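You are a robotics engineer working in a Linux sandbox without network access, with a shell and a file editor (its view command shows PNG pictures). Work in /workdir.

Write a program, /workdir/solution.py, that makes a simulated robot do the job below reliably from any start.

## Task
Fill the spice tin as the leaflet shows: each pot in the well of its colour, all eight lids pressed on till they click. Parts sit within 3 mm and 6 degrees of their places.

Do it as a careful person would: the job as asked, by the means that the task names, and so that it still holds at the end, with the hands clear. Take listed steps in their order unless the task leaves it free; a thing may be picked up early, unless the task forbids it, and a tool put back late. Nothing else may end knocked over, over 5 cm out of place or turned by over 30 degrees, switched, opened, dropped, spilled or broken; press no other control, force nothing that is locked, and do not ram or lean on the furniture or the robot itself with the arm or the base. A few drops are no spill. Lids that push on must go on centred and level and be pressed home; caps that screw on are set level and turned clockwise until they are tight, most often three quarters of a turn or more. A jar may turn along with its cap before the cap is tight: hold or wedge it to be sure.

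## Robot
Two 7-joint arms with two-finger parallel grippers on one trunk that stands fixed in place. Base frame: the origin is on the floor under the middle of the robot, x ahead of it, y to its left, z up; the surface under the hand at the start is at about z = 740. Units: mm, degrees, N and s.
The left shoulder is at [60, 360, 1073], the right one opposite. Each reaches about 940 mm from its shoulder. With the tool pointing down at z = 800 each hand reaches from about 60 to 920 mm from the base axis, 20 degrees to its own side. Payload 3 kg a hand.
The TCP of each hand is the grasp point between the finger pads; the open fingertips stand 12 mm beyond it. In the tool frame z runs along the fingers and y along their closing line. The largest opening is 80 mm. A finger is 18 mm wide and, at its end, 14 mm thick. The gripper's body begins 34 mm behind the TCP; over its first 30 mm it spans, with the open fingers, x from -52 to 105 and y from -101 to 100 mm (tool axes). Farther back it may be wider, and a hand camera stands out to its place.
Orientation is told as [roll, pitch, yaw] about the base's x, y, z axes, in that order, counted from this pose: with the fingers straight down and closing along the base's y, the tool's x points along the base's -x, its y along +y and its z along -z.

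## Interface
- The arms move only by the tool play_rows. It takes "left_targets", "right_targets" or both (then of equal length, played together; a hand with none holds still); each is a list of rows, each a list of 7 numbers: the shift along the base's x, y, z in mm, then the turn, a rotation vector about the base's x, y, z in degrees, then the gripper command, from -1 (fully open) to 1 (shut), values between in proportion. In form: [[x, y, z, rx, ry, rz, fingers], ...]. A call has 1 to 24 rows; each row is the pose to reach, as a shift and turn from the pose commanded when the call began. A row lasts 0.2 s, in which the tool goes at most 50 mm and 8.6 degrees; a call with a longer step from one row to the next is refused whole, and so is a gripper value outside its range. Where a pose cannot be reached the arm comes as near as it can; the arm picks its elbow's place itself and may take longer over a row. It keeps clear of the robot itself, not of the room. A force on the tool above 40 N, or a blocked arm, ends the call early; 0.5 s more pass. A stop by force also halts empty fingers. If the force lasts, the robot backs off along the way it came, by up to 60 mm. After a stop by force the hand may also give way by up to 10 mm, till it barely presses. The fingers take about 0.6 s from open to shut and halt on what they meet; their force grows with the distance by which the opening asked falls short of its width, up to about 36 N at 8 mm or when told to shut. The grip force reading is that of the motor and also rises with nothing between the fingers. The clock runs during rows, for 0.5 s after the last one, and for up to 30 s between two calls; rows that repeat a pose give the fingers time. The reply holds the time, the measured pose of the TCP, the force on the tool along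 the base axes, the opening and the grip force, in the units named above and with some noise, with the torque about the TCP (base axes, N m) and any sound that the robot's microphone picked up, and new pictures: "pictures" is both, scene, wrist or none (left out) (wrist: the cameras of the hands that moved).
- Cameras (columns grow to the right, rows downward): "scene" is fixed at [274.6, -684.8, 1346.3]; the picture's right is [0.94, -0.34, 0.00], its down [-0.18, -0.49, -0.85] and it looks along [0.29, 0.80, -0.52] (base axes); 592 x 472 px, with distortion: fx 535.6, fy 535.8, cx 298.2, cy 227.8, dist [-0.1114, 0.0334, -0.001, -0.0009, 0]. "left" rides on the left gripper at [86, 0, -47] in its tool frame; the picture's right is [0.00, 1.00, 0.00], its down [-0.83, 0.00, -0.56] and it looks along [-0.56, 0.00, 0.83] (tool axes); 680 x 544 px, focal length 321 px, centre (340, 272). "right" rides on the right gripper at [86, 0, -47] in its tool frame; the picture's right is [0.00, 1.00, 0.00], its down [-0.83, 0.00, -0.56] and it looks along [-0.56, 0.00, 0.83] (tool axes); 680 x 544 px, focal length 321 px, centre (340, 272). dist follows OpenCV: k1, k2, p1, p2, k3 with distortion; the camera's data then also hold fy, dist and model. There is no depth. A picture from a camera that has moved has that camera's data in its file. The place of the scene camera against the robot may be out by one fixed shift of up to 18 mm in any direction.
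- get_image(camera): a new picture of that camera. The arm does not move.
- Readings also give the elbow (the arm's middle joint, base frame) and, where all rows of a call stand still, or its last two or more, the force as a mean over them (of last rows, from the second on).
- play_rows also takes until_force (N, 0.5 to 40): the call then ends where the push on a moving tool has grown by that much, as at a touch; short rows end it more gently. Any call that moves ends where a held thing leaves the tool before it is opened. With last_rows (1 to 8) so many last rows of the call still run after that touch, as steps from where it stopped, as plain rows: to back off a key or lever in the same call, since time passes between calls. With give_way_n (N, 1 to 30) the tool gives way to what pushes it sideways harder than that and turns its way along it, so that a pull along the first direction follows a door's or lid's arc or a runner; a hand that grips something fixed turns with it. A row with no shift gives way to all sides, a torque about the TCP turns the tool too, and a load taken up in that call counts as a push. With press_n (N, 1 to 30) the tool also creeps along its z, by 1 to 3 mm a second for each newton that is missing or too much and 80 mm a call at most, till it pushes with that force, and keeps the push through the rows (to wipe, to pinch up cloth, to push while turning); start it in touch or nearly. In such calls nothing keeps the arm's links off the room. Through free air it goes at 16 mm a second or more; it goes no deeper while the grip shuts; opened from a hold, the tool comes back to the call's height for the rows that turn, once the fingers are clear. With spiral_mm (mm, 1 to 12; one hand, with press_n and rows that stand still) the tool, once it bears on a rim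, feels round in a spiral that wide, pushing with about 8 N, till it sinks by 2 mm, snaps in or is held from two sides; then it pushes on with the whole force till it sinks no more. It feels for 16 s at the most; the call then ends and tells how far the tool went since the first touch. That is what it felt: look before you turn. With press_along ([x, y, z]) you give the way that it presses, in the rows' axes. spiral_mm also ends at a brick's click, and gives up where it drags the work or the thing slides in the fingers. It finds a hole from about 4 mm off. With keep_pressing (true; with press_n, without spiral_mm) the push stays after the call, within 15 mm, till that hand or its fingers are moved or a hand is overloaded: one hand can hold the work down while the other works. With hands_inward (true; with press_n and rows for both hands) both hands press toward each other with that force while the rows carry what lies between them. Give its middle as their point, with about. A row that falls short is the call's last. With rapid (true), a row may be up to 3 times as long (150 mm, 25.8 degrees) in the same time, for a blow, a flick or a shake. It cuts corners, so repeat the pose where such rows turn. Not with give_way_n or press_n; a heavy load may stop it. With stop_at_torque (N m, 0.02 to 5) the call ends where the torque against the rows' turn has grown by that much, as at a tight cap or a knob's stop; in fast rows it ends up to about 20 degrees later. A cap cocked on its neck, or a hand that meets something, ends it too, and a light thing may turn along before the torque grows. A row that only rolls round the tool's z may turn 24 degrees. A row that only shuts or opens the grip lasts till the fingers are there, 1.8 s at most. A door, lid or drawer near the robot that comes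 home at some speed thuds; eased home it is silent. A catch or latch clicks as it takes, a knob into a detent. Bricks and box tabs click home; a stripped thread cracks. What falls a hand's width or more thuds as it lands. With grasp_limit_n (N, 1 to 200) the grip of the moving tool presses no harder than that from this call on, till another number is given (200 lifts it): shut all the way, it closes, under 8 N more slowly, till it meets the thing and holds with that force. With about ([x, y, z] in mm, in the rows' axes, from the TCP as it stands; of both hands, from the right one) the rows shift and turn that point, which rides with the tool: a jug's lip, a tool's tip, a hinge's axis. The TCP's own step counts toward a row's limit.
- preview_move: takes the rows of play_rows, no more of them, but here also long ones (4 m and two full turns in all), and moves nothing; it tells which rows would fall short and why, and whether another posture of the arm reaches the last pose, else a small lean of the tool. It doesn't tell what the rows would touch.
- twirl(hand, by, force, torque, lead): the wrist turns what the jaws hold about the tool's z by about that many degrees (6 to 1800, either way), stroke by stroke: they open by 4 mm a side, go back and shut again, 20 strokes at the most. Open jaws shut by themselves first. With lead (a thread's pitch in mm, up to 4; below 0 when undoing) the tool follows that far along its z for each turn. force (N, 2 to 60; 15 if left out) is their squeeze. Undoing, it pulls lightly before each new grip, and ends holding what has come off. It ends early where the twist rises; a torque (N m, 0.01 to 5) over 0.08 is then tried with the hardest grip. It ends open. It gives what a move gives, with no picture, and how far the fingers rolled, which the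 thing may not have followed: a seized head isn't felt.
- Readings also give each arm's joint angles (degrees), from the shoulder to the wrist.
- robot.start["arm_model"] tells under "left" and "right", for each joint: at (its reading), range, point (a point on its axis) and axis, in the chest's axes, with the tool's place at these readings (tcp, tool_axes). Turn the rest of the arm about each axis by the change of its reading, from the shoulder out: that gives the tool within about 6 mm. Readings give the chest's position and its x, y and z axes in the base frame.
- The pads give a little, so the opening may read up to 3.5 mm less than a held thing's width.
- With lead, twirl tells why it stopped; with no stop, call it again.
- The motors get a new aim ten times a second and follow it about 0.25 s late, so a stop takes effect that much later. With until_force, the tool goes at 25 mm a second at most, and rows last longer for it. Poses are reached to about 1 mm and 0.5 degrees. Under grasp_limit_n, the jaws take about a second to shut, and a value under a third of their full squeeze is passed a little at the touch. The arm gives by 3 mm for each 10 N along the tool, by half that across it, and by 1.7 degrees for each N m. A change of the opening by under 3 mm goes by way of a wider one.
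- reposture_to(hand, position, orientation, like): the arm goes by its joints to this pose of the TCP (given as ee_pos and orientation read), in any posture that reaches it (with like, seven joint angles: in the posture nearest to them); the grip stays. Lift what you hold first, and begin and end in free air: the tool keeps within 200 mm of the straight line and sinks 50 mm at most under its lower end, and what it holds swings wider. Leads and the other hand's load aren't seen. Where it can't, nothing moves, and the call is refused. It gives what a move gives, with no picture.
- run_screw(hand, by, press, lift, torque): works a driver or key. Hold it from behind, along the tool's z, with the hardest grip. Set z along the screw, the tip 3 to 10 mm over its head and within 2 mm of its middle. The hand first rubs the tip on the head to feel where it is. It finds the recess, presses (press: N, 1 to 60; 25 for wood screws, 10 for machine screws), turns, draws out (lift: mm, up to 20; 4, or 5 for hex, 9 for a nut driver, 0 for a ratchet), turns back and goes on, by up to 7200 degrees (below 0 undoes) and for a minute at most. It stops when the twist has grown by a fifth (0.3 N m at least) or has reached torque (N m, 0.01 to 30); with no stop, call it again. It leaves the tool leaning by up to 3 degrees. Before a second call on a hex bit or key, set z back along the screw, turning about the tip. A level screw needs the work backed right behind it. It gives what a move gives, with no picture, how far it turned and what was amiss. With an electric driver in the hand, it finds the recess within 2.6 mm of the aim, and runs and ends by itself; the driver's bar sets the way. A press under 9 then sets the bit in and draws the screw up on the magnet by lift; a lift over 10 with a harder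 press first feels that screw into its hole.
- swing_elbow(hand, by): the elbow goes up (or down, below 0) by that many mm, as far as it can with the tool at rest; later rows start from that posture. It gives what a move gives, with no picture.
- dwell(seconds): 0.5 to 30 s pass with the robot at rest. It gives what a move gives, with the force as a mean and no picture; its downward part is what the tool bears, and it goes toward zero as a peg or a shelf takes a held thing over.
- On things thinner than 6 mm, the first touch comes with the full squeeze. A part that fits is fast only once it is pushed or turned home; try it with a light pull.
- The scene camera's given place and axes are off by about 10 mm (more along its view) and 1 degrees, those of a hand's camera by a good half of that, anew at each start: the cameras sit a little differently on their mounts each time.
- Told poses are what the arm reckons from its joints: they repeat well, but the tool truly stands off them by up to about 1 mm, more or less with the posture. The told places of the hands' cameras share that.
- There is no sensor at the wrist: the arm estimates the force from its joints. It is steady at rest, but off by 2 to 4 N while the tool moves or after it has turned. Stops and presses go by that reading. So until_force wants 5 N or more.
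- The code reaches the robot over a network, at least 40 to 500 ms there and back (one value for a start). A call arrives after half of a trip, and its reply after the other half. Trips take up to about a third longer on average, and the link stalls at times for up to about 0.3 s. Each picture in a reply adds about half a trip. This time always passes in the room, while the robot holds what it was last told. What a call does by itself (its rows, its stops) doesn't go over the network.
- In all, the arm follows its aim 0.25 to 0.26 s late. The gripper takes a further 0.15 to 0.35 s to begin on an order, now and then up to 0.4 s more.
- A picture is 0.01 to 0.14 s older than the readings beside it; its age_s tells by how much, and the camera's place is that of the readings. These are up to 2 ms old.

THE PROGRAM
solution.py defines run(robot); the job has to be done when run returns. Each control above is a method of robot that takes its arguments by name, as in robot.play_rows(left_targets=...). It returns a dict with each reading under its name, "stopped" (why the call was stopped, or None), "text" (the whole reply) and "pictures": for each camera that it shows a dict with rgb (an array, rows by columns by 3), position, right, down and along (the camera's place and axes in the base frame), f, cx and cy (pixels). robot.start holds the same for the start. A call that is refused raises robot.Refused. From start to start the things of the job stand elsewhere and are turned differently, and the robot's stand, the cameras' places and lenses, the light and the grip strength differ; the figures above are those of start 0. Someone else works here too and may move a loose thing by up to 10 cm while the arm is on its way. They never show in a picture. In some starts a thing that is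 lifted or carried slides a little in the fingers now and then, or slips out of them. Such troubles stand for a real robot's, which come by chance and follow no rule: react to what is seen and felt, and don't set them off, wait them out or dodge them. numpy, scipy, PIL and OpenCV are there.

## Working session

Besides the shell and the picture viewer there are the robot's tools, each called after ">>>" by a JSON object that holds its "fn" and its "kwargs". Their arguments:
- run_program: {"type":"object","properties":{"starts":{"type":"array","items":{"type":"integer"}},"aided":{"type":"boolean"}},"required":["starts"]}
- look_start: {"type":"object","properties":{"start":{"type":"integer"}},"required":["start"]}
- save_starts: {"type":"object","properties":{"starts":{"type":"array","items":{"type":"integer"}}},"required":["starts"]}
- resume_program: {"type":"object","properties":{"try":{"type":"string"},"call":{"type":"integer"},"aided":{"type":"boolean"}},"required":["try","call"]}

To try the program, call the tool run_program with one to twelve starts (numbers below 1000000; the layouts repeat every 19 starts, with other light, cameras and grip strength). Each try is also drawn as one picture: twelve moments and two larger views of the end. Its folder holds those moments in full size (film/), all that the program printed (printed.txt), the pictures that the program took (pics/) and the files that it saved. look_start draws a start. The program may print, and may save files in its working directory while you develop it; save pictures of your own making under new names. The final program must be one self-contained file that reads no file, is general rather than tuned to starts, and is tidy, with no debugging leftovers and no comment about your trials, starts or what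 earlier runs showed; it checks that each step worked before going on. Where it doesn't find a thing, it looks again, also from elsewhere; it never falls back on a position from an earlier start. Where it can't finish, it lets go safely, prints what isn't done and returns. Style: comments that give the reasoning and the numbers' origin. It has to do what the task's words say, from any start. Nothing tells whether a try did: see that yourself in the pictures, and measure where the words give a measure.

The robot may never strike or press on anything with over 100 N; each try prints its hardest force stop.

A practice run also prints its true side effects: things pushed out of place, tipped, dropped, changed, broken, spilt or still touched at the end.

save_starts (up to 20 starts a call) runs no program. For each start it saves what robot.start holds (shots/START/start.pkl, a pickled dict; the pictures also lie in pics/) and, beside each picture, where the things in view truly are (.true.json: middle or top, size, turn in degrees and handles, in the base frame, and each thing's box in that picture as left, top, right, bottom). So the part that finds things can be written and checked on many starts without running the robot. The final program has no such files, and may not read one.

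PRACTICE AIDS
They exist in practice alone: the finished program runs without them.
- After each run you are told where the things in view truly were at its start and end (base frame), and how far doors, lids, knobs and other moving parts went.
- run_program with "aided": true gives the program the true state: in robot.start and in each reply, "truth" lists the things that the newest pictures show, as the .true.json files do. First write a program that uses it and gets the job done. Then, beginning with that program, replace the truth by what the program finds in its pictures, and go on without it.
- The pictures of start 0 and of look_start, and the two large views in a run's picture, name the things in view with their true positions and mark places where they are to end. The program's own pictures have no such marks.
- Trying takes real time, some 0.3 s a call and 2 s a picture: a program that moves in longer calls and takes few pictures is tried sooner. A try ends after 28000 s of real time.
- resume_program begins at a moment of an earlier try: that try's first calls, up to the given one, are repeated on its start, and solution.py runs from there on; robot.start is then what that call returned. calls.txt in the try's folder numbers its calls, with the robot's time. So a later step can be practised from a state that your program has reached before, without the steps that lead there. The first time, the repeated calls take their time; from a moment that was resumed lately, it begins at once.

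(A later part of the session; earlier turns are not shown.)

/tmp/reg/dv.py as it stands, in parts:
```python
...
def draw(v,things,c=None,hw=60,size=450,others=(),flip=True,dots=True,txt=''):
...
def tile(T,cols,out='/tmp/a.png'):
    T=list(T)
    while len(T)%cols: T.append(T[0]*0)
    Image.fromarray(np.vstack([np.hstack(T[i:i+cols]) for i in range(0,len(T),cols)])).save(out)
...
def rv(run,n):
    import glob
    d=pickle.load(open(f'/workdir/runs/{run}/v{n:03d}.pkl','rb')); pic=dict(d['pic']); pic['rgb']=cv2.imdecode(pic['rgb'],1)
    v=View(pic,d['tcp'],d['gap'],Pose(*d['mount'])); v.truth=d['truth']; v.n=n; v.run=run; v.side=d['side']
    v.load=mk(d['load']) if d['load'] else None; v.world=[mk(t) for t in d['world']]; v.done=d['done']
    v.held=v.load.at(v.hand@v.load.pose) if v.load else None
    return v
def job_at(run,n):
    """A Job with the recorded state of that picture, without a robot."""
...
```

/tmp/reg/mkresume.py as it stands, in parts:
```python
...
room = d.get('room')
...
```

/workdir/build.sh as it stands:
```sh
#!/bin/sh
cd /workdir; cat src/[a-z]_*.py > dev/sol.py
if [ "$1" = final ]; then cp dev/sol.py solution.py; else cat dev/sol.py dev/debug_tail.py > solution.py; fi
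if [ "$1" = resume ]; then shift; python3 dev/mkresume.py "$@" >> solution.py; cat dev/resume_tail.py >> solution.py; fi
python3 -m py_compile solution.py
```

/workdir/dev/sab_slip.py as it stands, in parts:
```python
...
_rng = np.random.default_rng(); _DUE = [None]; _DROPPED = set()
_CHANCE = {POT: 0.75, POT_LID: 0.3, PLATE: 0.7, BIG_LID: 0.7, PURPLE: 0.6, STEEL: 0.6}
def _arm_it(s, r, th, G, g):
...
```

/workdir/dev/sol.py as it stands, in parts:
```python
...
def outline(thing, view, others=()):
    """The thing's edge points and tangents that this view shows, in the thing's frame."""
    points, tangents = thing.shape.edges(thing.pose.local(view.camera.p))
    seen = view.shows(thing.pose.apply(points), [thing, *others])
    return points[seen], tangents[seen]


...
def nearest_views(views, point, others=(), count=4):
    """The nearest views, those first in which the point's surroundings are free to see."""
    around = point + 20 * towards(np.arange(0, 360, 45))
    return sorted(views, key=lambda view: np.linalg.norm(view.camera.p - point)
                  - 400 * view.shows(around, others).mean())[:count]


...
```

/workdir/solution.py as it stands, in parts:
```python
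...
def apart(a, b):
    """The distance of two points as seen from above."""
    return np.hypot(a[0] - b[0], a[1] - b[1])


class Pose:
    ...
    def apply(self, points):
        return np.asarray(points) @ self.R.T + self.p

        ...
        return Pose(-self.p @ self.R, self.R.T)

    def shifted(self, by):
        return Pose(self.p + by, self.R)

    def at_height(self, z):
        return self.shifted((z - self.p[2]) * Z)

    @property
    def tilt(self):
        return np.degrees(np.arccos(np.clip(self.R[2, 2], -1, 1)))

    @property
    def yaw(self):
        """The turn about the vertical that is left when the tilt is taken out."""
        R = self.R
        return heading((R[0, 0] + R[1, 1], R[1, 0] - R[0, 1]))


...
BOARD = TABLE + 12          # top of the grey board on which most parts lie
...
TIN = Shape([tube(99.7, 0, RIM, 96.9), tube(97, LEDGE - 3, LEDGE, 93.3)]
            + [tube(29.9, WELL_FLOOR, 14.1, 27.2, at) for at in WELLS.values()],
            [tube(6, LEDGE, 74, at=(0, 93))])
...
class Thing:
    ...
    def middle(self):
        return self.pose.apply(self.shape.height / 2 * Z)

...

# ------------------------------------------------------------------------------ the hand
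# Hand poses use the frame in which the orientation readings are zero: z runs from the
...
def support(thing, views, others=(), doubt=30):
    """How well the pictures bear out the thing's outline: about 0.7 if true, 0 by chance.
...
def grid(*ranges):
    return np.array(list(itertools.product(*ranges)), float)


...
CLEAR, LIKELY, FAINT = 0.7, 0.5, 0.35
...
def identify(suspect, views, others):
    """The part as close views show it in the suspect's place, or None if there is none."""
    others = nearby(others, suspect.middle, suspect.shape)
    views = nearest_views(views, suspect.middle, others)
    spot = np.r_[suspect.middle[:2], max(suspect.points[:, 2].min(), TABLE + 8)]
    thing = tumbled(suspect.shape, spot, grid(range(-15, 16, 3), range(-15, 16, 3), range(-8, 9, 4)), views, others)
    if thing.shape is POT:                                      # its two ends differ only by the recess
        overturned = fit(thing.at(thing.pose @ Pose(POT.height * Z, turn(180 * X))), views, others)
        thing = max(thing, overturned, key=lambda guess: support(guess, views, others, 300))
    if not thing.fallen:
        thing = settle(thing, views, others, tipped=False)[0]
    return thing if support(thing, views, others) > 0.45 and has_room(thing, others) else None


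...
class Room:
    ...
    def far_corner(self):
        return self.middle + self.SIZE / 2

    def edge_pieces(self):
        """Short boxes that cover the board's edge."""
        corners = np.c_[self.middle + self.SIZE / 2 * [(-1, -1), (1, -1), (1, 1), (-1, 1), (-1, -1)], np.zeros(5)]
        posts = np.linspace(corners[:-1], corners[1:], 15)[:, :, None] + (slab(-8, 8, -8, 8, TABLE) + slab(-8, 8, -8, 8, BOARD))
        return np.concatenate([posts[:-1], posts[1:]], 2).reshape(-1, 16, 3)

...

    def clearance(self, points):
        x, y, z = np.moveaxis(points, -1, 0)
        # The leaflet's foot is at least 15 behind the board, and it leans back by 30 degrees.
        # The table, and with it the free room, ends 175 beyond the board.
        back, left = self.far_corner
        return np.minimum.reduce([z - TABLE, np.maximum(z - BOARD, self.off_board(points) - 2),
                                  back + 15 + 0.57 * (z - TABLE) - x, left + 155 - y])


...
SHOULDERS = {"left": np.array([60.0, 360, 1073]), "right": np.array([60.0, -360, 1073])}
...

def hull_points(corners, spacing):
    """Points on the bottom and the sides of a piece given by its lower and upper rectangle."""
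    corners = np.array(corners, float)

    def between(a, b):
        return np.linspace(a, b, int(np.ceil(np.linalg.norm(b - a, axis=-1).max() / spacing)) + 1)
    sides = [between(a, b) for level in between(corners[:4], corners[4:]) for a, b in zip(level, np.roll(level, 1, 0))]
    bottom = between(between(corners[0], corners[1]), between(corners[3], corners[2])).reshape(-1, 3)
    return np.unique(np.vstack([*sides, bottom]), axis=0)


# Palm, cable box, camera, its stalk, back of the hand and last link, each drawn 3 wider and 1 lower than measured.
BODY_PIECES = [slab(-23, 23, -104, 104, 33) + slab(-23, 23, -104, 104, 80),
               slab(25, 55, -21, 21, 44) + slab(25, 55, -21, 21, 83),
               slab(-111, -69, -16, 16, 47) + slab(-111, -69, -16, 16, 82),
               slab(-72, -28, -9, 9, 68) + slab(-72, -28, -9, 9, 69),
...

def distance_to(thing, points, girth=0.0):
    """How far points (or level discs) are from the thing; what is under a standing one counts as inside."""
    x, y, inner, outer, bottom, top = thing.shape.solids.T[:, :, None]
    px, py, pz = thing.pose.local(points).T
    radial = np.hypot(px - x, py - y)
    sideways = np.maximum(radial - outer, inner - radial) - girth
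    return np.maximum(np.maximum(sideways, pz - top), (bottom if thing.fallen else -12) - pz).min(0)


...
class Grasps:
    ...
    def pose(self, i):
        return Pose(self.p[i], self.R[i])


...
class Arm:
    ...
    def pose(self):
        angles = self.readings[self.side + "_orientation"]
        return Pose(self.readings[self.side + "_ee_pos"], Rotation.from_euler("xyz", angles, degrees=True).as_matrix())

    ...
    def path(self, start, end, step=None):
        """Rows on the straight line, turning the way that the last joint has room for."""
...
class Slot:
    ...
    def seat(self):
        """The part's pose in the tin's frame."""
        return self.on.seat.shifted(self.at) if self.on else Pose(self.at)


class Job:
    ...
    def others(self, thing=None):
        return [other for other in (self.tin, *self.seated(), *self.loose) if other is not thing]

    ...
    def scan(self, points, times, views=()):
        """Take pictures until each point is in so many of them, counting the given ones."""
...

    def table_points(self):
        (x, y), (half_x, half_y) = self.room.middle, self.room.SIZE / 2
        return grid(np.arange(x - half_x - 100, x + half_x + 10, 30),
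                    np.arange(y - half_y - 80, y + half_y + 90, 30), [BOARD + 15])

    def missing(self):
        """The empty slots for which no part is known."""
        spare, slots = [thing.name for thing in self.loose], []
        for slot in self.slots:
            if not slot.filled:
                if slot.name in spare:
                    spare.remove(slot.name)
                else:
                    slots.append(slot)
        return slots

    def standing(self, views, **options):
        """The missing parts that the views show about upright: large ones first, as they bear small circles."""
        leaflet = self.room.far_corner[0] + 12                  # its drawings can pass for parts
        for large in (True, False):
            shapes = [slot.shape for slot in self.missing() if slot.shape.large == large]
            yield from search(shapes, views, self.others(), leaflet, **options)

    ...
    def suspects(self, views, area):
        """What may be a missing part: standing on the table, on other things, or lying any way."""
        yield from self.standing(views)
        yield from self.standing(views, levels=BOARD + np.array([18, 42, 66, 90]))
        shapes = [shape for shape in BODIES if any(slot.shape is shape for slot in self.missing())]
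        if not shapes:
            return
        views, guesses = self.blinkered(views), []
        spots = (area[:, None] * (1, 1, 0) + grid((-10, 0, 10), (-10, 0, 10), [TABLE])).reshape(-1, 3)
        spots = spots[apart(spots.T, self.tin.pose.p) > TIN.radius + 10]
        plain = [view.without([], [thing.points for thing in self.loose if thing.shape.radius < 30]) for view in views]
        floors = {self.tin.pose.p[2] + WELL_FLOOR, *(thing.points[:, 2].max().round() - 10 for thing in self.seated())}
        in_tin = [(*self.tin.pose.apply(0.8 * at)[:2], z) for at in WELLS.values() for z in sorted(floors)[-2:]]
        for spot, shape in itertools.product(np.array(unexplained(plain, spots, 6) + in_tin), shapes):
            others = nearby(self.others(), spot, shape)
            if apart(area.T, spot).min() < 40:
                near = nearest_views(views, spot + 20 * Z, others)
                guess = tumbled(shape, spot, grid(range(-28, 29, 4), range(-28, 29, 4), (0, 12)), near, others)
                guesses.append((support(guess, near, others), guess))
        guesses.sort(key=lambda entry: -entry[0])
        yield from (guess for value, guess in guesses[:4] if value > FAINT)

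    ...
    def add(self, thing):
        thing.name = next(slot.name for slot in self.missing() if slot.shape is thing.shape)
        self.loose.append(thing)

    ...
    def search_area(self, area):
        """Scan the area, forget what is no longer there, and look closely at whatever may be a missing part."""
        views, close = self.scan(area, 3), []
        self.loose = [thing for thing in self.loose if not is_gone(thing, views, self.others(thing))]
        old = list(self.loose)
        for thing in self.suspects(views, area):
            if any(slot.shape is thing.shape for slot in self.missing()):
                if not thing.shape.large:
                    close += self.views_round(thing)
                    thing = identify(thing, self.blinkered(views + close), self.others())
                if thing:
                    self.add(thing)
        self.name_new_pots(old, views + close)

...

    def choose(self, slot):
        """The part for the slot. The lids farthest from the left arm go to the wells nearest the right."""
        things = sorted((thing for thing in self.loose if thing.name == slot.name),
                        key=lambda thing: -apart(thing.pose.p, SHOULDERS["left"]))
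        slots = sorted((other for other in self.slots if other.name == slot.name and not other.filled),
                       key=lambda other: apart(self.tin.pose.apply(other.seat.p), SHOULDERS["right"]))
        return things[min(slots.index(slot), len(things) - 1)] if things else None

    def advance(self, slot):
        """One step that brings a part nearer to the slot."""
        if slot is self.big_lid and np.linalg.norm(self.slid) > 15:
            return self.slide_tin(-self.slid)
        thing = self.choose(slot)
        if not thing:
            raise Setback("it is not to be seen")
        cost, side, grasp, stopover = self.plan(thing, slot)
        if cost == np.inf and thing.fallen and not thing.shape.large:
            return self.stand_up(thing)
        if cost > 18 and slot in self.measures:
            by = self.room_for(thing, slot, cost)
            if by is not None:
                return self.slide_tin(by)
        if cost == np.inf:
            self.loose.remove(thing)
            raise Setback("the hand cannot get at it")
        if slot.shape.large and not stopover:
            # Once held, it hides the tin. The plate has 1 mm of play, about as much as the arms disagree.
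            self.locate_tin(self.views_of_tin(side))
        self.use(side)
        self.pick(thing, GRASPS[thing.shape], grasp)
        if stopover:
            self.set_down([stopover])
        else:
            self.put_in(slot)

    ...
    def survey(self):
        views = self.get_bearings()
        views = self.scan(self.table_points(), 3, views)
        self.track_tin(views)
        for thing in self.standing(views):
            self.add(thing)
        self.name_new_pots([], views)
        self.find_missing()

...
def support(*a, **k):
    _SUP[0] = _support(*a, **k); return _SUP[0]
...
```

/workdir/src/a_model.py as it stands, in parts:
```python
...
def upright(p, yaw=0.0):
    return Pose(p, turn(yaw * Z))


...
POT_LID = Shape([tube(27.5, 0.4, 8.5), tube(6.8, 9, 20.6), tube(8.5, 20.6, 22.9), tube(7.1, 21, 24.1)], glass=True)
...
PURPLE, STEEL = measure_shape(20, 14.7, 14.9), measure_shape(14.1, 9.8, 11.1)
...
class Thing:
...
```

```bash
cd /workdir && python3 - <<'E'
import sys; sys.path.insert(0,'dev'); from ed import *
between(P,"def hull_points","# Palm, cable",'''def hull_points(corners, spacing):
    """Points on the bottom and the sides of a piece given by its lower and upper rectangle."""
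    def between(a, b, step=spacing):
        return np.linspace(a, b, int(np.ceil(np.linalg.norm(b - a, axis=-1).max() / step)) + 1)

    def ring(level, step):
        return np.vstack([between(a, b, step) for a, b in zip(level, np.roll(level, 1, 0))])

    lower, upper = np.reshape(corners, (2, 4, 3))
    bottom = between(between(lower[0], lower[1]), between(lower[3], lower[2])).reshape(-1, 3)
    edge = ring(lower, 4)               # so close that the tin's thin wall cannot pass between them
    return np.unique(np.vstack([edge, bottom, *(ring(level, spacing) for level in between(lower, upper))]), axis=0)


''')
# distance_to belongs with the things
s=open(P).read(); i=s.index("def distance_to"); j=s.index("def clearance"); blk=s[i:j]; open(P,'w').write(s[:i]+s[j:])
sub(M,"# ------------------------------------------------------------------------------ the hand",blk+"# ------------------------------------------------------------------------------ the hand")
sub(F,"support(thing, views, others) > 0.45 and","support(thing, views, others) > LIKELY and")
sub(F,'''    def edge_pieces(self):''','''    @property
    def leaflet(self):
        """Beyond this x, the leaflet's foot and drawings can pass for parts."""
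        return self.far_corner[0] + 12

    def edge_pieces(self):''')
between(J,"    def table_points","    def missing",'''    def table_points(self, beside=170):
        """Points over the board and this far to its front and sides; the table ends some 180 from it."""
        (x, y), (half_x, half_y) = self.room.middle, self.room.SIZE / 2
        return grid(np.arange(x + half_x, x - half_x - beside - 10, -30),
                    np.arange(y - half_y - beside, y + half_y + beside + 10, 30), [BOARD + 15])

''')
sub(J,'''        leaflet = self.room.far_corner[0] + 12                  # its drawings can pass for parts
''','')
sub(J,"self.others(), leaflet, **options)","self.others(), self.room.leaflet, **options)")
sub(J,'''                guesses.append((support(guess, near, others), guess))''','''                if guess.middle[0] < self.room.leaflet - 10:
                    guesses.append((support(guess, near, others), guess))''')
sub(J,'''                if thing:
                    self.add(thing)''','''                if thing and thing.middle[0] < self.room.leaflet:
                    self.add(thing)''')
sub(J,"self.scan(self.table_points(), 3, views)","self.scan(self.table_points(beside=90), 3, views)")
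between(J,"    def choose","    def advance",'''    def choose(self, slot):
        """The part for the slot, if one is known.

        One that lies in the tin goes first, as it is in the way. Otherwise the lids farthest
        from the left arm go to the wells nearest the right.
        """
        things = sorted((thing for thing in self.loose if thing.name == slot.name),
                        key=lambda thing: -apart(thing.pose.p, SHOULDERS["left"]))
        things = [thing for thing in things if apart(thing.middle, self.tin.pose.p) < TIN.radius] or things
        slots = sorted((other for other in self.slots if other.name == slot.name and not other.filled),
                       key=lambda other: apart(self.tin.pose.apply(other.seat.p), SHOULDERS["right"]))
        return things[min(slots.index(slot), len(things) - 1)] if things else None

''')
E
./build.sh; cat dev/td.py | head -50; sed -i 's/POT: 0.75, POT_LID: 0.3/POT: 0.4, POT_LID: 0.3/' dev/sab_slip.py; cat dev/sab_slip.py >> solution.py
```

```text
from dv import *
import time
cv2.setNumThreads(1)
KIND={'round spice tin':'tin','notched inner plate':'plate','big round lid':'big','purple measure':'purple','small steel measure':'steel','pot lid':'lid'}
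SH=dict(tin=TIN,plate=PLATE,big=BIG_LID,pot=POT,lid=POT_LID,purple=PURPLE,steel=STEEL)
MID=dict(tin=(0,0,38),plate=(0,0,10.3),big=(0,0,23.5),pot=(0,0,19),lid=(0,0,12),purple=(34,0,7.4),steel=(37,0,5.4))
def one(s):
  vs=[mload(s,n) for n in SURVEY]; others=[]; o=f'{s} '; t=time.time(); out=[]
  F=search([TIN,PLATE,BIG_LID],vs); F+=search([POT]*7+[POT_LID]*7+[PURPLE,STEEL],vs,F)
  for name,sh in SH.items():
    Q=[]
    for th in F:
      if th.shape is sh:
        oth=[x for x in F if x is not th]; q=support(th,nearest_views(vs,th.middle,oth),oth); Q.append(q); out.append((name,th.pose.p,th.pose.R,q))
    if sh.radius<90: o+=f'{name}{len(Q)} {min(Q+[9]):.2f} '
  for tr in truths(s):
    k=KIND.get(tr['name'],'pot' if tr['name'].endswith('pot') else None)
    if k:
        e,tl=min([(999,0)]+[(np.linalg.norm(Pose(p,R).apply(MID[k])-tr['centre']),Pose(p,R).tilt) for n,p,R,q in out if n==k])
        if e>2.6 or abs(tl-tr['tilt'])>2.5: o+=f"\n   !{tr['name']} {tr['centre']} {e:.1f} tilt {tl:.1f}/{tr['tilt']}"
  pickle.dump(out,open(f'found{s}.pkl','wb'))
  return o+f' {time.time()-t:.0f}s'
if __name__=='__main__':
    from multiprocessing import Pool
    for o in Pool(2).imap(one,[int(a) for a in sys.argv[1:]] or range(19,38)): print(o,flush=True)
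```

>>> {"fn": "run_program", "kwargs": {"starts": [130,131,132,133,134,135], "aided": true}}

```text
start 130: the program ran to its end; ended at 1401 s after 772 calls; force stops 0; side effects: none; picture: runs/023_start130/film.png
truly, at the start (base frame, mm): round spice tin middle [735.0, 80.0, 790.0], turned -90.0 degrees; salt pot middle [658.0, 542.0, 759.0], turned -179.0 degrees; chilli pot middle [626.0, -185.0, 771.0], turned -87.0 degrees; turmeric pot middle [584.0, 403.0, 771.0], turned -136.0 degrees; mustard pot middle [559.0, 164.0, 771.0], turned 14.0 degrees; curry leaf pot middle [655.0, -401.0, 759.0], turned 163.0 degrees; dal pot middle [483.0, 305.0, 759.0], turned 45.0 degrees; cumin pot middle [470.0, -167.0, 759.0], turned -100.0 degrees; small steel measure middle [476.0, 230.0, 745.0], turned -180.0 degrees; purple measure middle [779.0, -72.0, 759.0], turned 0.0 degrees; notched inner plate middle [767.0, 392.0, 762.0], turned -90.0 degrees; pot lid middle [590.0, 246.0, 764.0], turned 64.0 degrees; pot lid middle [477.0, 455.0, 752.0], turned -58.0 degrees; pot lid middle [567.0, 80.0, 764.0], turned -90.0 degrees; pot lid middle [487.0, 40.0, 752.0], turned -1.0 degrees; pot lid middle [475.0, 122.0, 752.0], turned 72.0 degrees
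truly, at the end (base frame, mm): round spice tin middle [735.0, 80.0, 790.0], turned -90.0 degrees; small steel measure middle [694.0, 79.0, 822.0], turned -90.0 degrees; purple measure middle [778.0, 82.0, 824.0], turned -91.0 degrees; notched inner plate middle [736.0, 80.0, 824.0], turned -90.0 degrees; big round lid middle [735.0, 80.0, 842.0], turned -67.0 degrees
turmeric pot: it slipped out of the fingers
chilli pot: it slipped out of the fingers
dal pot: it slipped out of the fingers
mustard pot's lid: it slipped out of the fingers
inner plate: it slipped out of the fingers
inner plate: the hand cannot get at it
big lid: it slipped out of the fingers
The tin is filled and shut.

start 131: the program ran to its end; ended at 1084 s after 476 calls; force stops 0; side effects: none; picture: runs/023_start131/film.png
truly, at the start (base frame, mm): round spice tin middle [651.0, 226.0, 790.0], turned 95.0 degrees; salt pot middle [536.0, 656.0, 771.0], turned 15.0 degrees; chilli pot middle [564.0, -22.0, 771.0], turned -14.0 degrees; turmeric pot middle [456.0, 314.0, 759.0], turned -176.0 degrees; mustard pot middle [425.0, 567.0, 759.0], turned 57.0 degrees; curry leaf pot middle [489.0, -109.0, 771.0], turned 53.0 degrees; dal pot middle [423.0, 483.0, 759.0], turned 114.0 degrees; cumin pot middle [593.0, 65.0, 771.0], turned -90.0 degrees; small steel measure middle [708.0, 415.0, 757.0], turned -171.0 degrees; purple measure middle [729.0, 78.0, 759.0], turned 0.0 degrees; notched inner plate middle [759.0, 559.0, 762.0], turned -6.0 degrees; pot lid middle [602.0, 449.0, 764.0], turned 138.0 degrees; pot lid middle [418.0, 123.0, 752.0], turned 76.0 degrees; pot lid middle [422.0, 233.0, 752.0], turned 60.0 degrees; pot lid middle [418.0, 11.0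, 752.0], turned 7.0 degrees; pot lid middle [517.0, 74.0, 764.0], turned -90.0 degrees
truly, at the end (base frame, mm): round spice tin middle [651.0, 226.0, 790.0], turned 95.0 degrees; salt pot middle [650.0, 225.0, 775.0], turned -30.0 degrees; chilli pot middle [564.0, -22.0, 771.0], turned -14.0 degrees; mustard pot middle [425.0, 567.0, 759.0], turned 57.0 degrees; curry leaf pot middle [489.0, -109.0, 771.0], turned 53.0 degrees; dal pot middle [710.0, 199.0, 775.0], turned 73.0 degrees; cumin pot middle [700.0, 273.0, 785.0], turned -133.0 degrees; small steel measure middle [708.0, 415.0, 757.0], turned -171.0 degrees; purple measure middle [729.0, 78.0, 759.0], turned 0.0 degrees; notched inner plate middle [759.0, 559.0, 762.0], turned -6.0 degrees; pot lid middle [602.0, 449.0, 764.0], turned 138.0 degrees; pot lid middle [418.0, 11.0, 752.0], turned 7.0 degrees; pot lid middle [517.0, 74.0, 764.0], turned -90.0 degrees; pot lid middle [487.0, -249.0, 752.0], turned 32.0 degrees; pot lid middle [602.0, -257.0, 752.0], turned -124.0 degrees; big round lid middle [719.0, -82.0, 775.0], turned -90.0 degrees
cumin pot: it slipped out of the fingers
cumin pot: the hand cannot get at it
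cumin pot: the hand cannot get at it
cumin pot: the hand cannot get at it
cumin pot: the hand cannot get at it
cumin pot: the hand cannot get at it
cumin pot: the hand cannot get at it
cumin pot: the hand cannot get at it
cumin pot: the hand cannot get at it
Stopped: the cumin pot could not be put in.
Not done: chilli pot, turmeric pot, mustard pot, curry leaf pot, cumin pot, salt pot's lid, chilli pot's lid, turmeric pot's lid, mustard pot's lid, curry leaf pot's lid, dal pot's lid, cumin pot's lid, inner plate, purple measure, steel measure, big lid

start 132: the program ran to its end; ended at 2175 s after 1130 calls; force stops 0; side effects: none; picture: runs/023_start132/film.png
truly, at the start (base frame, mm): round spice tin middle [790.0, 78.0, 790.0], turned -90.0 degrees; salt pot middle [643.0, 467.0, 771.0], turned -126.0 degrees; chilli pot middle [590.0, -133.0, 771.0], turned -4.0 degrees; turmeric pot middle [543.0, 331.0, 759.0], turned 103.0 degrees; mustard pot middle [618.0, 216.0, 771.0], turned -174.0 degrees; curry leaf pot middle [527.0, -341.0, 759.0], turned -34.0 degrees; dal pot middle [524.0, 446.0, 759.0], turned 137.0 degrees; cumin pot middle [525.0, -232.0, 759.0], turned 167.0 degrees; small steel measure middle [838.0, 229.0, 757.0], turned 0.0 degrees; purple measure middle [823.0, -82.0, 759.0], turned -166.0 degrees; notched inner plate middle [858.0, 447.0, 762.0], turned 14.0 degrees; pot lid middle [630.0, 138.0, 764.0], turned 74.0 degrees; pot lid middle [552.0, -20.0, 752.0], turned -75.0 degrees; pot lid middle [665.0, -72.0, 764.0], turned 99.0 degrees; pot lid middle [634.0, 43.0, 764.0], turned 163.0 degrees; pot lid middle [530.0, 121.0, 752.0], turned 95.0 degrees
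truly, at the end (base frame, mm): round spice tin middle [742.0, 124.0, 790.0], turned -91.0 degrees; small steel measure middle [838.0, 229.0, 757.0], turned 0.0 degrees; purple measure middle [784.0, 126.0, 824.0], turned -90.0 degrees; notched inner plate middle [741.0, 124.0, 824.0], turned -90.0 degrees; big round lid middle [823.0, -234.0, 775.0], turned -90.0 degrees
turmeric pot: it slipped out of the fingers
curry leaf pot: it slipped out of the fingers
cumin pot: it slipped out of the fingers
dal pot's lid: it slipped out of the fingers
inner plate: it slipped out of the fingers
purple measure: it slipped out of the fingers
steel measure: it is not where it was
steel measure: it is not where it was
steel measure: it is not where it was
steel measure: it is not where it was
steel measure: it is not where it was
steel measure: it is not where it was
steel measure: it is not where it was
steel measure: it is not where it was
steel measure: it is not where it was
Stopped: the steel measure could not be put in.
Not done: steel measure, big lid

start 133: the program ran to its end; ended at 1413 s after 769 calls; force stops 0; side effects: none; picture: runs/023_start133/film.png
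truly, at the start (base frame, mm): round spice tin middle [735.0, 180.0, 790.0], turned -90.0 degrees; salt pot middle [591.0, 503.0, 771.0], turned 25.0 degrees; chilli pot middle [477.0, 57.0, 759.0], turned 161.0 degrees; turmeric pot middle [585.0, 259.0, 771.0], turned 87.0 degrees; mustard pot middle [661.0, 331.0, 771.0], turned 131.0 degrees; curry leaf pot middle [559.0, -243.0, 771.0], turned -158.0 degrees; dal pot middle [556.0, 601.0, 771.0], turned -78.0 degrees; cumin pot middle [643.0, 15.0, 771.0], turned -90.0 degrees; small steel measure middle [782.0, 332.0, 757.0], turned 0.0 degrees; purple measure middle [779.0, 28.0, 759.0], turned 0.0 degrees; notched inner plate middle [793.0, 586.0, 762.0], turned 37.0 degrees; pot lid middle [474.0, 356.0, 752.0], turned 172.0 degrees; pot lid middle [494.0, 269.0, 752.0], turned 3.0 degrees; pot lid middle [578.0, 373.0, 764.0], turned 99.0 degrees; pot lid middle [479.0, -34.0, 752.0], turned -112.0 degrees; pot lid middle [588.0, -154.0, 764.0], turned 3.0 degrees
truly, at the end (base frame, mm): round spice tin middle [735.0, 180.0, 790.0], turned -90.0 degrees; small steel measure middle [694.0, 178.0, 822.0], turned -89.0 degrees; purple measure middle [777.0, 182.0, 824.0], turned -89.0 degrees; notched inner plate middle [735.0, 179.0, 824.0], turned -90.0 degrees; big round lid middle [735.0, 180.0, 842.0], turned 176.0 degrees
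salt pot: it is not where it was
turmeric pot: it slipped out of the fingers
curry leaf pot: it slipped out of the fingers
mustard pot's lid: it slipped out of the fingers
curry leaf pot's lid: it slipped out of the fingers
inner plate: it slipped out of the fingers
The tin is filled and shut.

start 134: the program ran to its end; ended at 953 s after 445 calls; force stops 0; side effects: none; picture: runs/023_start134/film.png
truly, at the start (base frame, mm): round spice tin middle [685.0, 130.0, 790.0], turned -90.0 degrees; salt pot middle [484.0, 597.0, 759.0], turned -44.0 degrees; chilli pot middle [517.0, -104.0, 771.0], turned -90.0 degrees; turmeric pot middle [537.0, 265.0, 771.0], turned 21.0 degrees; mustard pot middle [431.0, 259.0, 759.0], turned 90.0 degrees; curry leaf pot middle [435.0, -107.0, 759.0], turned -73.0 degrees; dal pot middle [470.0, 461.0, 767.0], turned -147.0 degrees; cumin pot middle [593.0, -35.0, 771.0], turned -90.0 degrees; small steel measure middle [638.0, 299.0, 757.0], turned 179.0 degrees; purple measure middle [729.0, -22.0, 759.0], turned 0.0 degrees; notched inner plate middle [666.0, 437.0, 762.0], turned 95.0 degrees; pot lid middle [460.0, 350.0, 758.0], turned -172.0 degrees; pot lid middle [418.0, 87.0, 752.0], turned -33.0 degrees; pot lid middle [517.0, 130.0, 764.0], turned -90.0 degrees; pot lid middle [508.0, 0.0, 764.0], turned 99.0 degrees; pot lid middle [418.0, -20.0, 752.0], turned 15.0 degrees
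truly, at the end (base frame, mm): round spice tin middle [685.0, 129.0, 790.0], turned -90.0 degrees; salt pot middle [692.0, 59.0, 785.0], turned 48.0 degrees; chilli pot middle [517.0, -104.0, 771.0], turned -90.0 degrees; turmeric pot middle [537.0, 265.0, 771.0], turned 21.0 degrees; mustard pot middle [431.0, 259.0, 759.0], turned 90.0 degrees; curry leaf pot middle [435.0, -107.0, 759.0], turned -73.0 degrees; dal pot middle [470.0, 461.0, 767.0], turned -147.0 degrees; cumin pot middle [593.0, -35.0, 771.0], turned -90.0 degrees; small steel measure middle [638.0, 299.0, 757.0], turned 179.0 degrees; purple measure middle [729.0, -22.0, 759.0], turned 0.0 degrees; notched inner plate middle [666.0, 437.0, 762.0], turned 95.0 degrees; pot lid middle [460.0, 350.0, 758.0], turned -172.0 degrees; pot lid middle [418.0, 87.0, 752.0], turned -33.0 degrees; pot lid middle [517.0, 130.0, 764.0], turned -90.0 degrees; pot lid middle [508.0, 0.0, 764.0], turned 99.0 degrees; pot lid middle [418.0, -20.0, 752.0], turned 15.0 degrees
salt pot: it slipped out of the fingers
salt pot: the hand cannot get at it
salt pot: the hand cannot get at it
salt pot: the hand cannot get at it
salt pot: the hand cannot get at it
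salt pot: the hand cannot get at it
salt pot: the hand cannot get at it
salt pot: the hand cannot get at it
salt pot: the hand cannot get at it
Stopped: the salt pot could not be put in.
Not done: salt pot, chilli pot, turmeric pot, mustard pot, curry leaf pot, dal pot, cumin pot, salt pot's lid, chilli pot's lid, turmeric pot's lid, mustard pot's lid, curry leaf pot's lid, dal pot's lid, cumin pot's lid, inner plate, purple measure, steel measure, big lid

start 135: the program ran to its end; ended at 5115 s after 2590 calls; force stops 0; side effects: none; picture: runs/023_start135/film.png
truly, at the start (base frame, mm): round spice tin middle [685.0, 30.0, 790.0], turned -90.0 degrees; salt pot middle [510.0, 498.0, 759.0], turned 17.0 degrees; chilli pot middle [424.0, -49.0, 759.0], turned 155.0 degrees; turmeric pot middle [541.0, 322.0, 771.0], turned -43.0 degrees; mustard pot middle [439.0, 141.0, 759.0], turned -12.0 degrees; curry leaf pot middle [607.0, -200.0, 771.0], turned -91.0 degrees; dal pot middle [600.0, 499.0, 759.0], turned 162.0 degrees; cumin pot middle [433.0, -384.0, 759.0], turned 76.0 degrees; small steel measure middle [732.0, 182.0, 757.0], turned 0.0 degrees; purple measure middle [729.0, -122.0, 759.0], turned 0.0 degrees; notched inner plate middle [717.0, 342.0, 762.0], turned -90.0 degrees; pot lid middle [440.0, 60.0, 752.0], turned -115.0 degrees; pot lid middle [433.0, 303.0, 752.0], turned -29.0 degrees; pot lid middle [528.0, 59.0, 764.0], turned -136.0 degrees; pot lid middle [433.0, -180.0, 752.0], turned 139.0 degrees; pot lid middle [517.0, -126.0, 764.0], turned -90.0 degrees
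truly, at the end (base frame, mm): round spice tin middle [685.0, 30.0, 790.0], turned -90.0 degrees; salt pot middle [685.0, 29.0, 775.0], turned -31.0 degrees; turmeric pot middle [742.0, -2.0, 775.0], turned -65.0 degrees; mustard pot middle [741.0, 61.0, 775.0], turned 77.0 degrees; curry leaf pot middle [685.0, 94.0, 775.0], turned -12.0 degrees; dal pot middle [630.0, 62.0, 775.0], turned 88.0 degrees; purple measure middle [729.0, -122.0, 759.0], turned 0.0 degrees; notched inner plate middle [717.0, 342.0, 762.0], turned -90.0 degrees; pot lid middle [742.0, -2.0, 800.0], turned -105.0 degrees; pot lid middle [741.0, 61.0, 800.0], turned -11.0 degrees; pot lid middle [685.0, 94.0, 800.0], turned -94.0 degrees; pot lid middle [685.0, 29.0, 800.0], turned -88.0 degrees; pot lid middle [631.0, -2.0, 800.0], turned 27.0 degrees; pot lid middle [686.0, -35.0, 800.0], turned -86.0 degrees; big round lid middle [693.0, -390.0, 775.0], turned 172.0 degrees
salt pot: it slipped out of the fingers
mustard pot: it is not where it was
mustard pot: it slipped out of the fingers
cumin pot: it slipped out of the fingers
turmeric pot's lid: it slipped out of the fingers
salt pot's lid: it slipped out of the fingers
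curry leaf pot's lid: it slipped out of the fingers
curry leaf pot's lid: it is not where it was
curry leaf pot's lid: it is not where it was
dal pot's lid: it is not to be seen
dal pot's lid: it is not to be seen
dal pot's lid: it is not to be seen
dal pot's lid: it is not to be seen
dal pot's lid: it is not to be seen
dal pot's lid: it is not to be seen
dal pot's lid: it is not to be seen
dal pot's lid: it is not to be seen
dal pot's lid: it is not to be seen
Stopped: the dal pot's lid could not be put in.
Not done: dal pot's lid, inner plate, purple measure, steel measure, big lid
```

```bash
cd /workdir && grep -A22 "PLAN steel" runs/023_start132/log.txt | cut -c1-190 | head -24; echo; grep -A60 "DROP pot lid" runs/023_start135/log.txt | grep -E '!!|new|lowered' | tail -42 | cut -c1-170; echo; grep -A16 "DROP inner" runs/023_start130/log.txt | cut -c1-170
```

```text
[1279] PLAN steel measure [800.9 229.5 752. ] y-0.3 t0.0 cost 16.7 left lean 15.0 w 28.2 via [540.  25. 740.] y-90.0 t0.0
[1292]   recheck [194] None 0.68 [800.9 229.6 752. ] y-0.4 t0.0 err [-0.1  0.4  0.4] tilt 0.0/0 dyaw -0.4
[1295] !! SETBACK in recheck it is not where it was
[1295] !! RECOVER steel measure [802.7 230.8 803.1] y39.7 t14.8 46.1 []
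[1305]   tin [196, 197] True 0.70 [741.  124.9 751.9] y-90.6 t0.0 err [-1.   0.9 -0.1] tilt 0.0/0 dyaw 0.4
[1305] !! FIND ['steel measure'] (array([802.7, 230.8, 803.1]),)
[1331] STOCK 200 206 {}
[1360] !! IDENT [207, 208, 203, 209] [801.  229.4 752. ] y-0.3 t0.0 0.81 [800.7 229.4 752. ] y-0.1 t0.0 err [-0.3  0.4  0.4] tilt 0.0/0 dyaw -0.1
[1360]   new [('steel measure', '[800.7 229.4 752. ] y-0.1 t0.0')] missing []
[1360] PLAN steel measure [800.7 229.4 752. ] y-0.1 t0.0 cost 16.6 left lean 15.0 w 28.2 via [540.  25. 740.] y-90.0 t0.0
[1393]   recheck [211] None 0.68 [800.8 229.7 752. ] y-0.4 t0.0 err [-0.2  0.5  0.4] tilt 0.0/0 dyaw -0.4
[1396] !! SETBACK in recheck it is not where it was
[1396] !! RECOVER steel measure [802.7 230.9 802.7] y39.6 t15.2 46.1 []
[1406]   tin [213, 214] True 0.70 [741.  125.  751.9] y-90.6 t0.0 err [-1.   1.  -0.1] tilt 0.0/0 dyaw 0.4
[1406] !! FIND ['steel measure'] (array([802.7, 230.9, 802.7]),)
[1440] STOCK 217 224 {}
[1468] !! IDENT [225, 226, 221, 218] [800.8 229.1 752. ] y-0.3 t0.0 0.81 [800.5 229.3 752. ] y-0.1 t0.0 err [-0.5  0.3  0.4] tilt 0.0/0 dyaw -0.1
[1468]   new [('steel measure', '[800.5 229.3 752. ] y-0.1 t0.0')] missing []
[1468] PLAN steel measure [800.5 229.3 752. ] y-0.1 t0.0 cost 17.0 left lean 15.0 w 28.2 via [540.  25. 740.] y-90.0 t0.0
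[1502]   recheck [229] None 0.68 [800.8 230.  752. ] y-0.5 t0.0 err [-0.2  0.7  0.4] tilt 0.0/0 dyaw -0.5
[1505] !! SETBACK in recheck it is not where it was
[1505] !! RECOVER steel measure [803.6 231.7 802.3] y39.4 t15.3 46.1 []
[1516]   tin [231, 232] True 0.70 [741.3 125.  751.7] y-90.5 t0.0 err [-0.7  1.  -0.3] tilt 0.0/0 dyaw 0.5
[1516] !! FIND ['steel measure'] (array([803.6, 231.7, 802.3]),)

[1631] !! TILTED pot lid [606.0, 33.0, 783.0] 98
[1693] !! IDENT [282, 283, 284, 281] [716.1 349.7 745.2] y143.9 t6.8 0.14 None
[1713] !! IDENT [284, 281, 287, 286] [757.1 379.1 764.7] y-104.5 t169.3 0.30 None
[1713]   new [] missing ["cumin pot's lid"]
[1774] !! DROP pot lid [619.3 -68.4 873.6]
[1776] !! SETBACK in play it slipped out of the fingers
[1776] !! RECOVER curry leaf pot's lid [619.5 -68.5 873.7] y42.6 t0.1 0.0 []
[1786] !! FIND ["dal pot's lid", "cumin pot's lid"] (array([619.5, -68.5, 873.7]),)
[1820] !! TILTED pot lid [606.0, 33.0, 783.0] 99
[1856] !! IDENT [308, 309, 307, 306] [ 605.4 -103.6  752. ] y0.0 t0.0 0.75 [ 605.9 -103.5  752. ] y-20.2 t0.0 err [-0.1  0.5  0. ] tilt 0.0/0
[1856]   new [('pot lid', '[ 605.9 -103.5  752. ] y-20.2 t0.0')] missing ["cumin pot's lid"]
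[1949] !! TILTED pot lid [606.0, 33.0, 783.0] 99
[2005] !! IDENT [332, 335, 333, 334] [758.7 375.4 763.9] y152.4 t171.8 0.24 None
[2035] !! IDENT [335, 339, 334, 336] [714.2 350.9 746.5] y145.9 t9.8 0.11 None
[2035]   new [] missing ["cumin pot's lid"]
[2054] !! SETBACK in recheck it is not where it was
[2054] !! RECOVER curry leaf pot's lid [ 605.5 -103.5  806.6] y-120.0 t0.2 35.3 []
[2063] !! FIND ["dal pot's lid", "cumin pot's lid"] (array([ 605.5, -103.5,  806.6]),)
[2085] !! TILTED pot lid [606.0, 33.0, 783.0] 99
[2117] !! IDENT [353, 352, 355, 354] [ 605.4 -103.3  752. ] y-0.0 t0.0 0.71 [ 605.9 -103.3  752. ] y0.0 t0.0 err [-0.1  0.7  0. ] tilt 0.0/0
[2174] !! IDENT [356, 358, 359, 357] [ 656.8 -293.1  770.2] y107.9 t128.8 0.18 None
[2211] !! IDENT [363, 360, 361, 362] [766.1  82.2 823. ] y-140.0 t125.3 0.16 None
[2239] !! IDENT [363, 367, 360, 361] [761.1  81.4 829.5] y-137.3 t124.9 0.16 None
[2239]   new [('pot lid', '[ 605.9 -103.3  752. ] y0.0 t0.0')] missing ["cumin pot's lid"]
[2308] !! TILTED pot lid [606.0, 33.0, 783.0] 99
[2374] !! IDENT [394, 395, 393, 392] [749.1 376.2 764. ] y-9.3 t122.6 0.22 None
[2415] !! IDENT [399, 398, 396, 397] [ 539.9 -570.6  776.2] y89.3 t130.5 0.19 None
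[2444] !! IDENT [392, 400, 403, 393] [668.7 377.8 753.5] y45.7 t11.6 0.19 None
[2444]   new [] missing ["cumin pot's lid"]
[2466] !! SETBACK in recheck it is not where it was
[2466] !! RECOVER curry leaf pot's lid [ 604.8 -103.3  807.1] y-120.1 t0.2 34.7 []
[2475] !! FIND ["dal pot's lid", "cumin pot's lid"] (array([ 604.8, -103.3,  807.1]),)
[2498] !! TILTED pot lid [606.0, 33.0, 783.0] 99
[2538] !! IDENT [417, 416, 418, 415] [ 605.8 -103.9  752. ] y-0.0 t0.0 0.73 [ 605.9 -103.6  752. ] y-165.9 t0.0 err [-0.1  0.4  0. ] tilt 0.0/0
[2594] !! IDENT [420, 419, 421, 410] [748.9  81.3 837.5] y-4.6 t49.1 0.19 None
[2639] !! IDENT [424, 423, 425, 426] [ 659.6 -296.9  765.2] y109.9 t126.4 0.19 None
[2671] !! IDENT [423, 430, 427, 426] [ 674.  -284.2  776. ] y116.6 t127.2 0.17 None
[2671]   new [('pot lid', '[ 605.9 -103.6  752. ] y-165.9 t0.0')] missing ["cumin pot's lid"]
[2735] !! TILTED pot lid [606.0, 33.0, 783.0] 99
[2793] !! IDENT [452, 453, 451, 454] [760.3 378.1 764. ] y-134.9 t158.7 0.25 None
[2826] !! IDENT [452, 451, 457, 455] [757.1 380.4 765.2] y177.4 t164.7 0.39 None
[2826]   new [] missing ["cumin pot's lid"]

[977] !! DROP inner plate [748.8 223.7 892.1]
[979] !! SETBACK in play it slipped out of the fingers
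[979] !! RECOVER inner plate [748.8 223.8 892.1] y-10.0 t0.5 0.0 []
[989] !! FIND ['inner plate'] (array([748.8, 223.8, 892.1]),)
[1009] STOCK 163 169 {}
[1009] !! TILTED notched inner plate [754.0, 259.0, 802.0] 25
[1009]   new [('inner plate', '[ 781.4 -236.2  746.5] y82.9 t4.9')] missing []
[1009] PLAN inner plate [ 781.4 -236.2  746.5] y82.9 t4.9 cost inf left lean -20.0 w 22.0 
[1009] !! RECOVER inner plate [740.7 347.4 990. ] y0.0 t19.8 79.9 []
[1047] !! FIND ['inner plate'] (array([740.7, 347.4, 990. ]),)
[1057] STOCK 174 177 {}
[1057] !! TILTED notched inner plate [754.0, 259.0, 802.0] 25
[1057]   new [('inner plate', '[752.7 255.4 791.1] y-87.4 t24.0')] missing []
[1057] PLAN inner plate [752.7 255.4 791.1] y-87.4 t24.0 cost 1.7 left lean 0.0 w 22.0 
[1095]   tin [178, 179] True 0.75 [735.   80.  751.8] y-90.1 t0.0 err [-0.  -0.  -0.2] tilt 0.0/0 dyaw -0.1
[1100]   recheck [180] None 0.74 [753.  254.7 791.8] y-90.0 t24.7 err [-0.5 -0.1 -0.8] tilt 24.7/25 dyaw -1.0
[1103]   recheck [181] None 0.69 [753.  254.8 791.8] y-89.9 t24.7 err [-0.5  0.1 -0.9] tilt 24.7/25 dyaw -0.9
```

```bash
cd /workdir && grep -B3 "not where" runs/023_start135/log.txt | tail -9 | cut -c1-150; cat > dev/t1.py <<'E'
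from dv import *
T=[]
for run,n,c in (('023_start132',195,(801,229,755)),('023_start135',341,(606,-103,760))):
    v=rv(run,n); j=job_at(run,n); th=Thing('',STEEL if '132' in run else POT_LID,upright((800.8,229.6,752) if '132' in run else (605.9,-103.5,752),-.3))
    print(support(th,[v],j.others()),len(outline(th,v,j.others())[0]))
    T.append(draw(v,[th],None,size=500,others=j.others())); T.append(draw(v,[th],th.middle,50,size=500,others=j.others()))
V=[rv('023_start135',n) for n in range(298,332)]; j=job_at('023_start135',331)
for v in nearest_views(V,np.array([606,33,783.]),[j.tin]): T.append(draw(v,[],(606,33,783),70,500,txt=str(v.n)))
tile(T,4)
E
python3 dev/t1.py
```

```text
[2035]   new [] missing ["cumin pot's lid"]
[2035] PLAN curry leaf pot's lid [ 605.9 -103.5  752. ] y-20.2 t0.0 cost 3.0 left lean 0.0 w 17.0 
[2050]   recheck [340] None 0.67 [ 605.  -103.6  752. ] y-20.2 t0.0 err [-1.   0.4  0. ] tilt 0.0/0
[2054] !! SETBACK in recheck it is not where it was
--
[2444]   new [] missing ["cumin pot's lid"]
[2444] PLAN curry leaf pot's lid [ 605.9 -103.3  752. ] y0.0 t0.0 cost 2.9 left lean 0.0 w 17.0 
[2462]   recheck [404] None 0.67 [ 605.3 -103.7  752. ] y0.0 t0.0 err [-0.7  0.3  0. ] tilt 0.0/0
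[2466] !! SETBACK in recheck it is not where it was
0.14500636615308185 7
0.0 0
```

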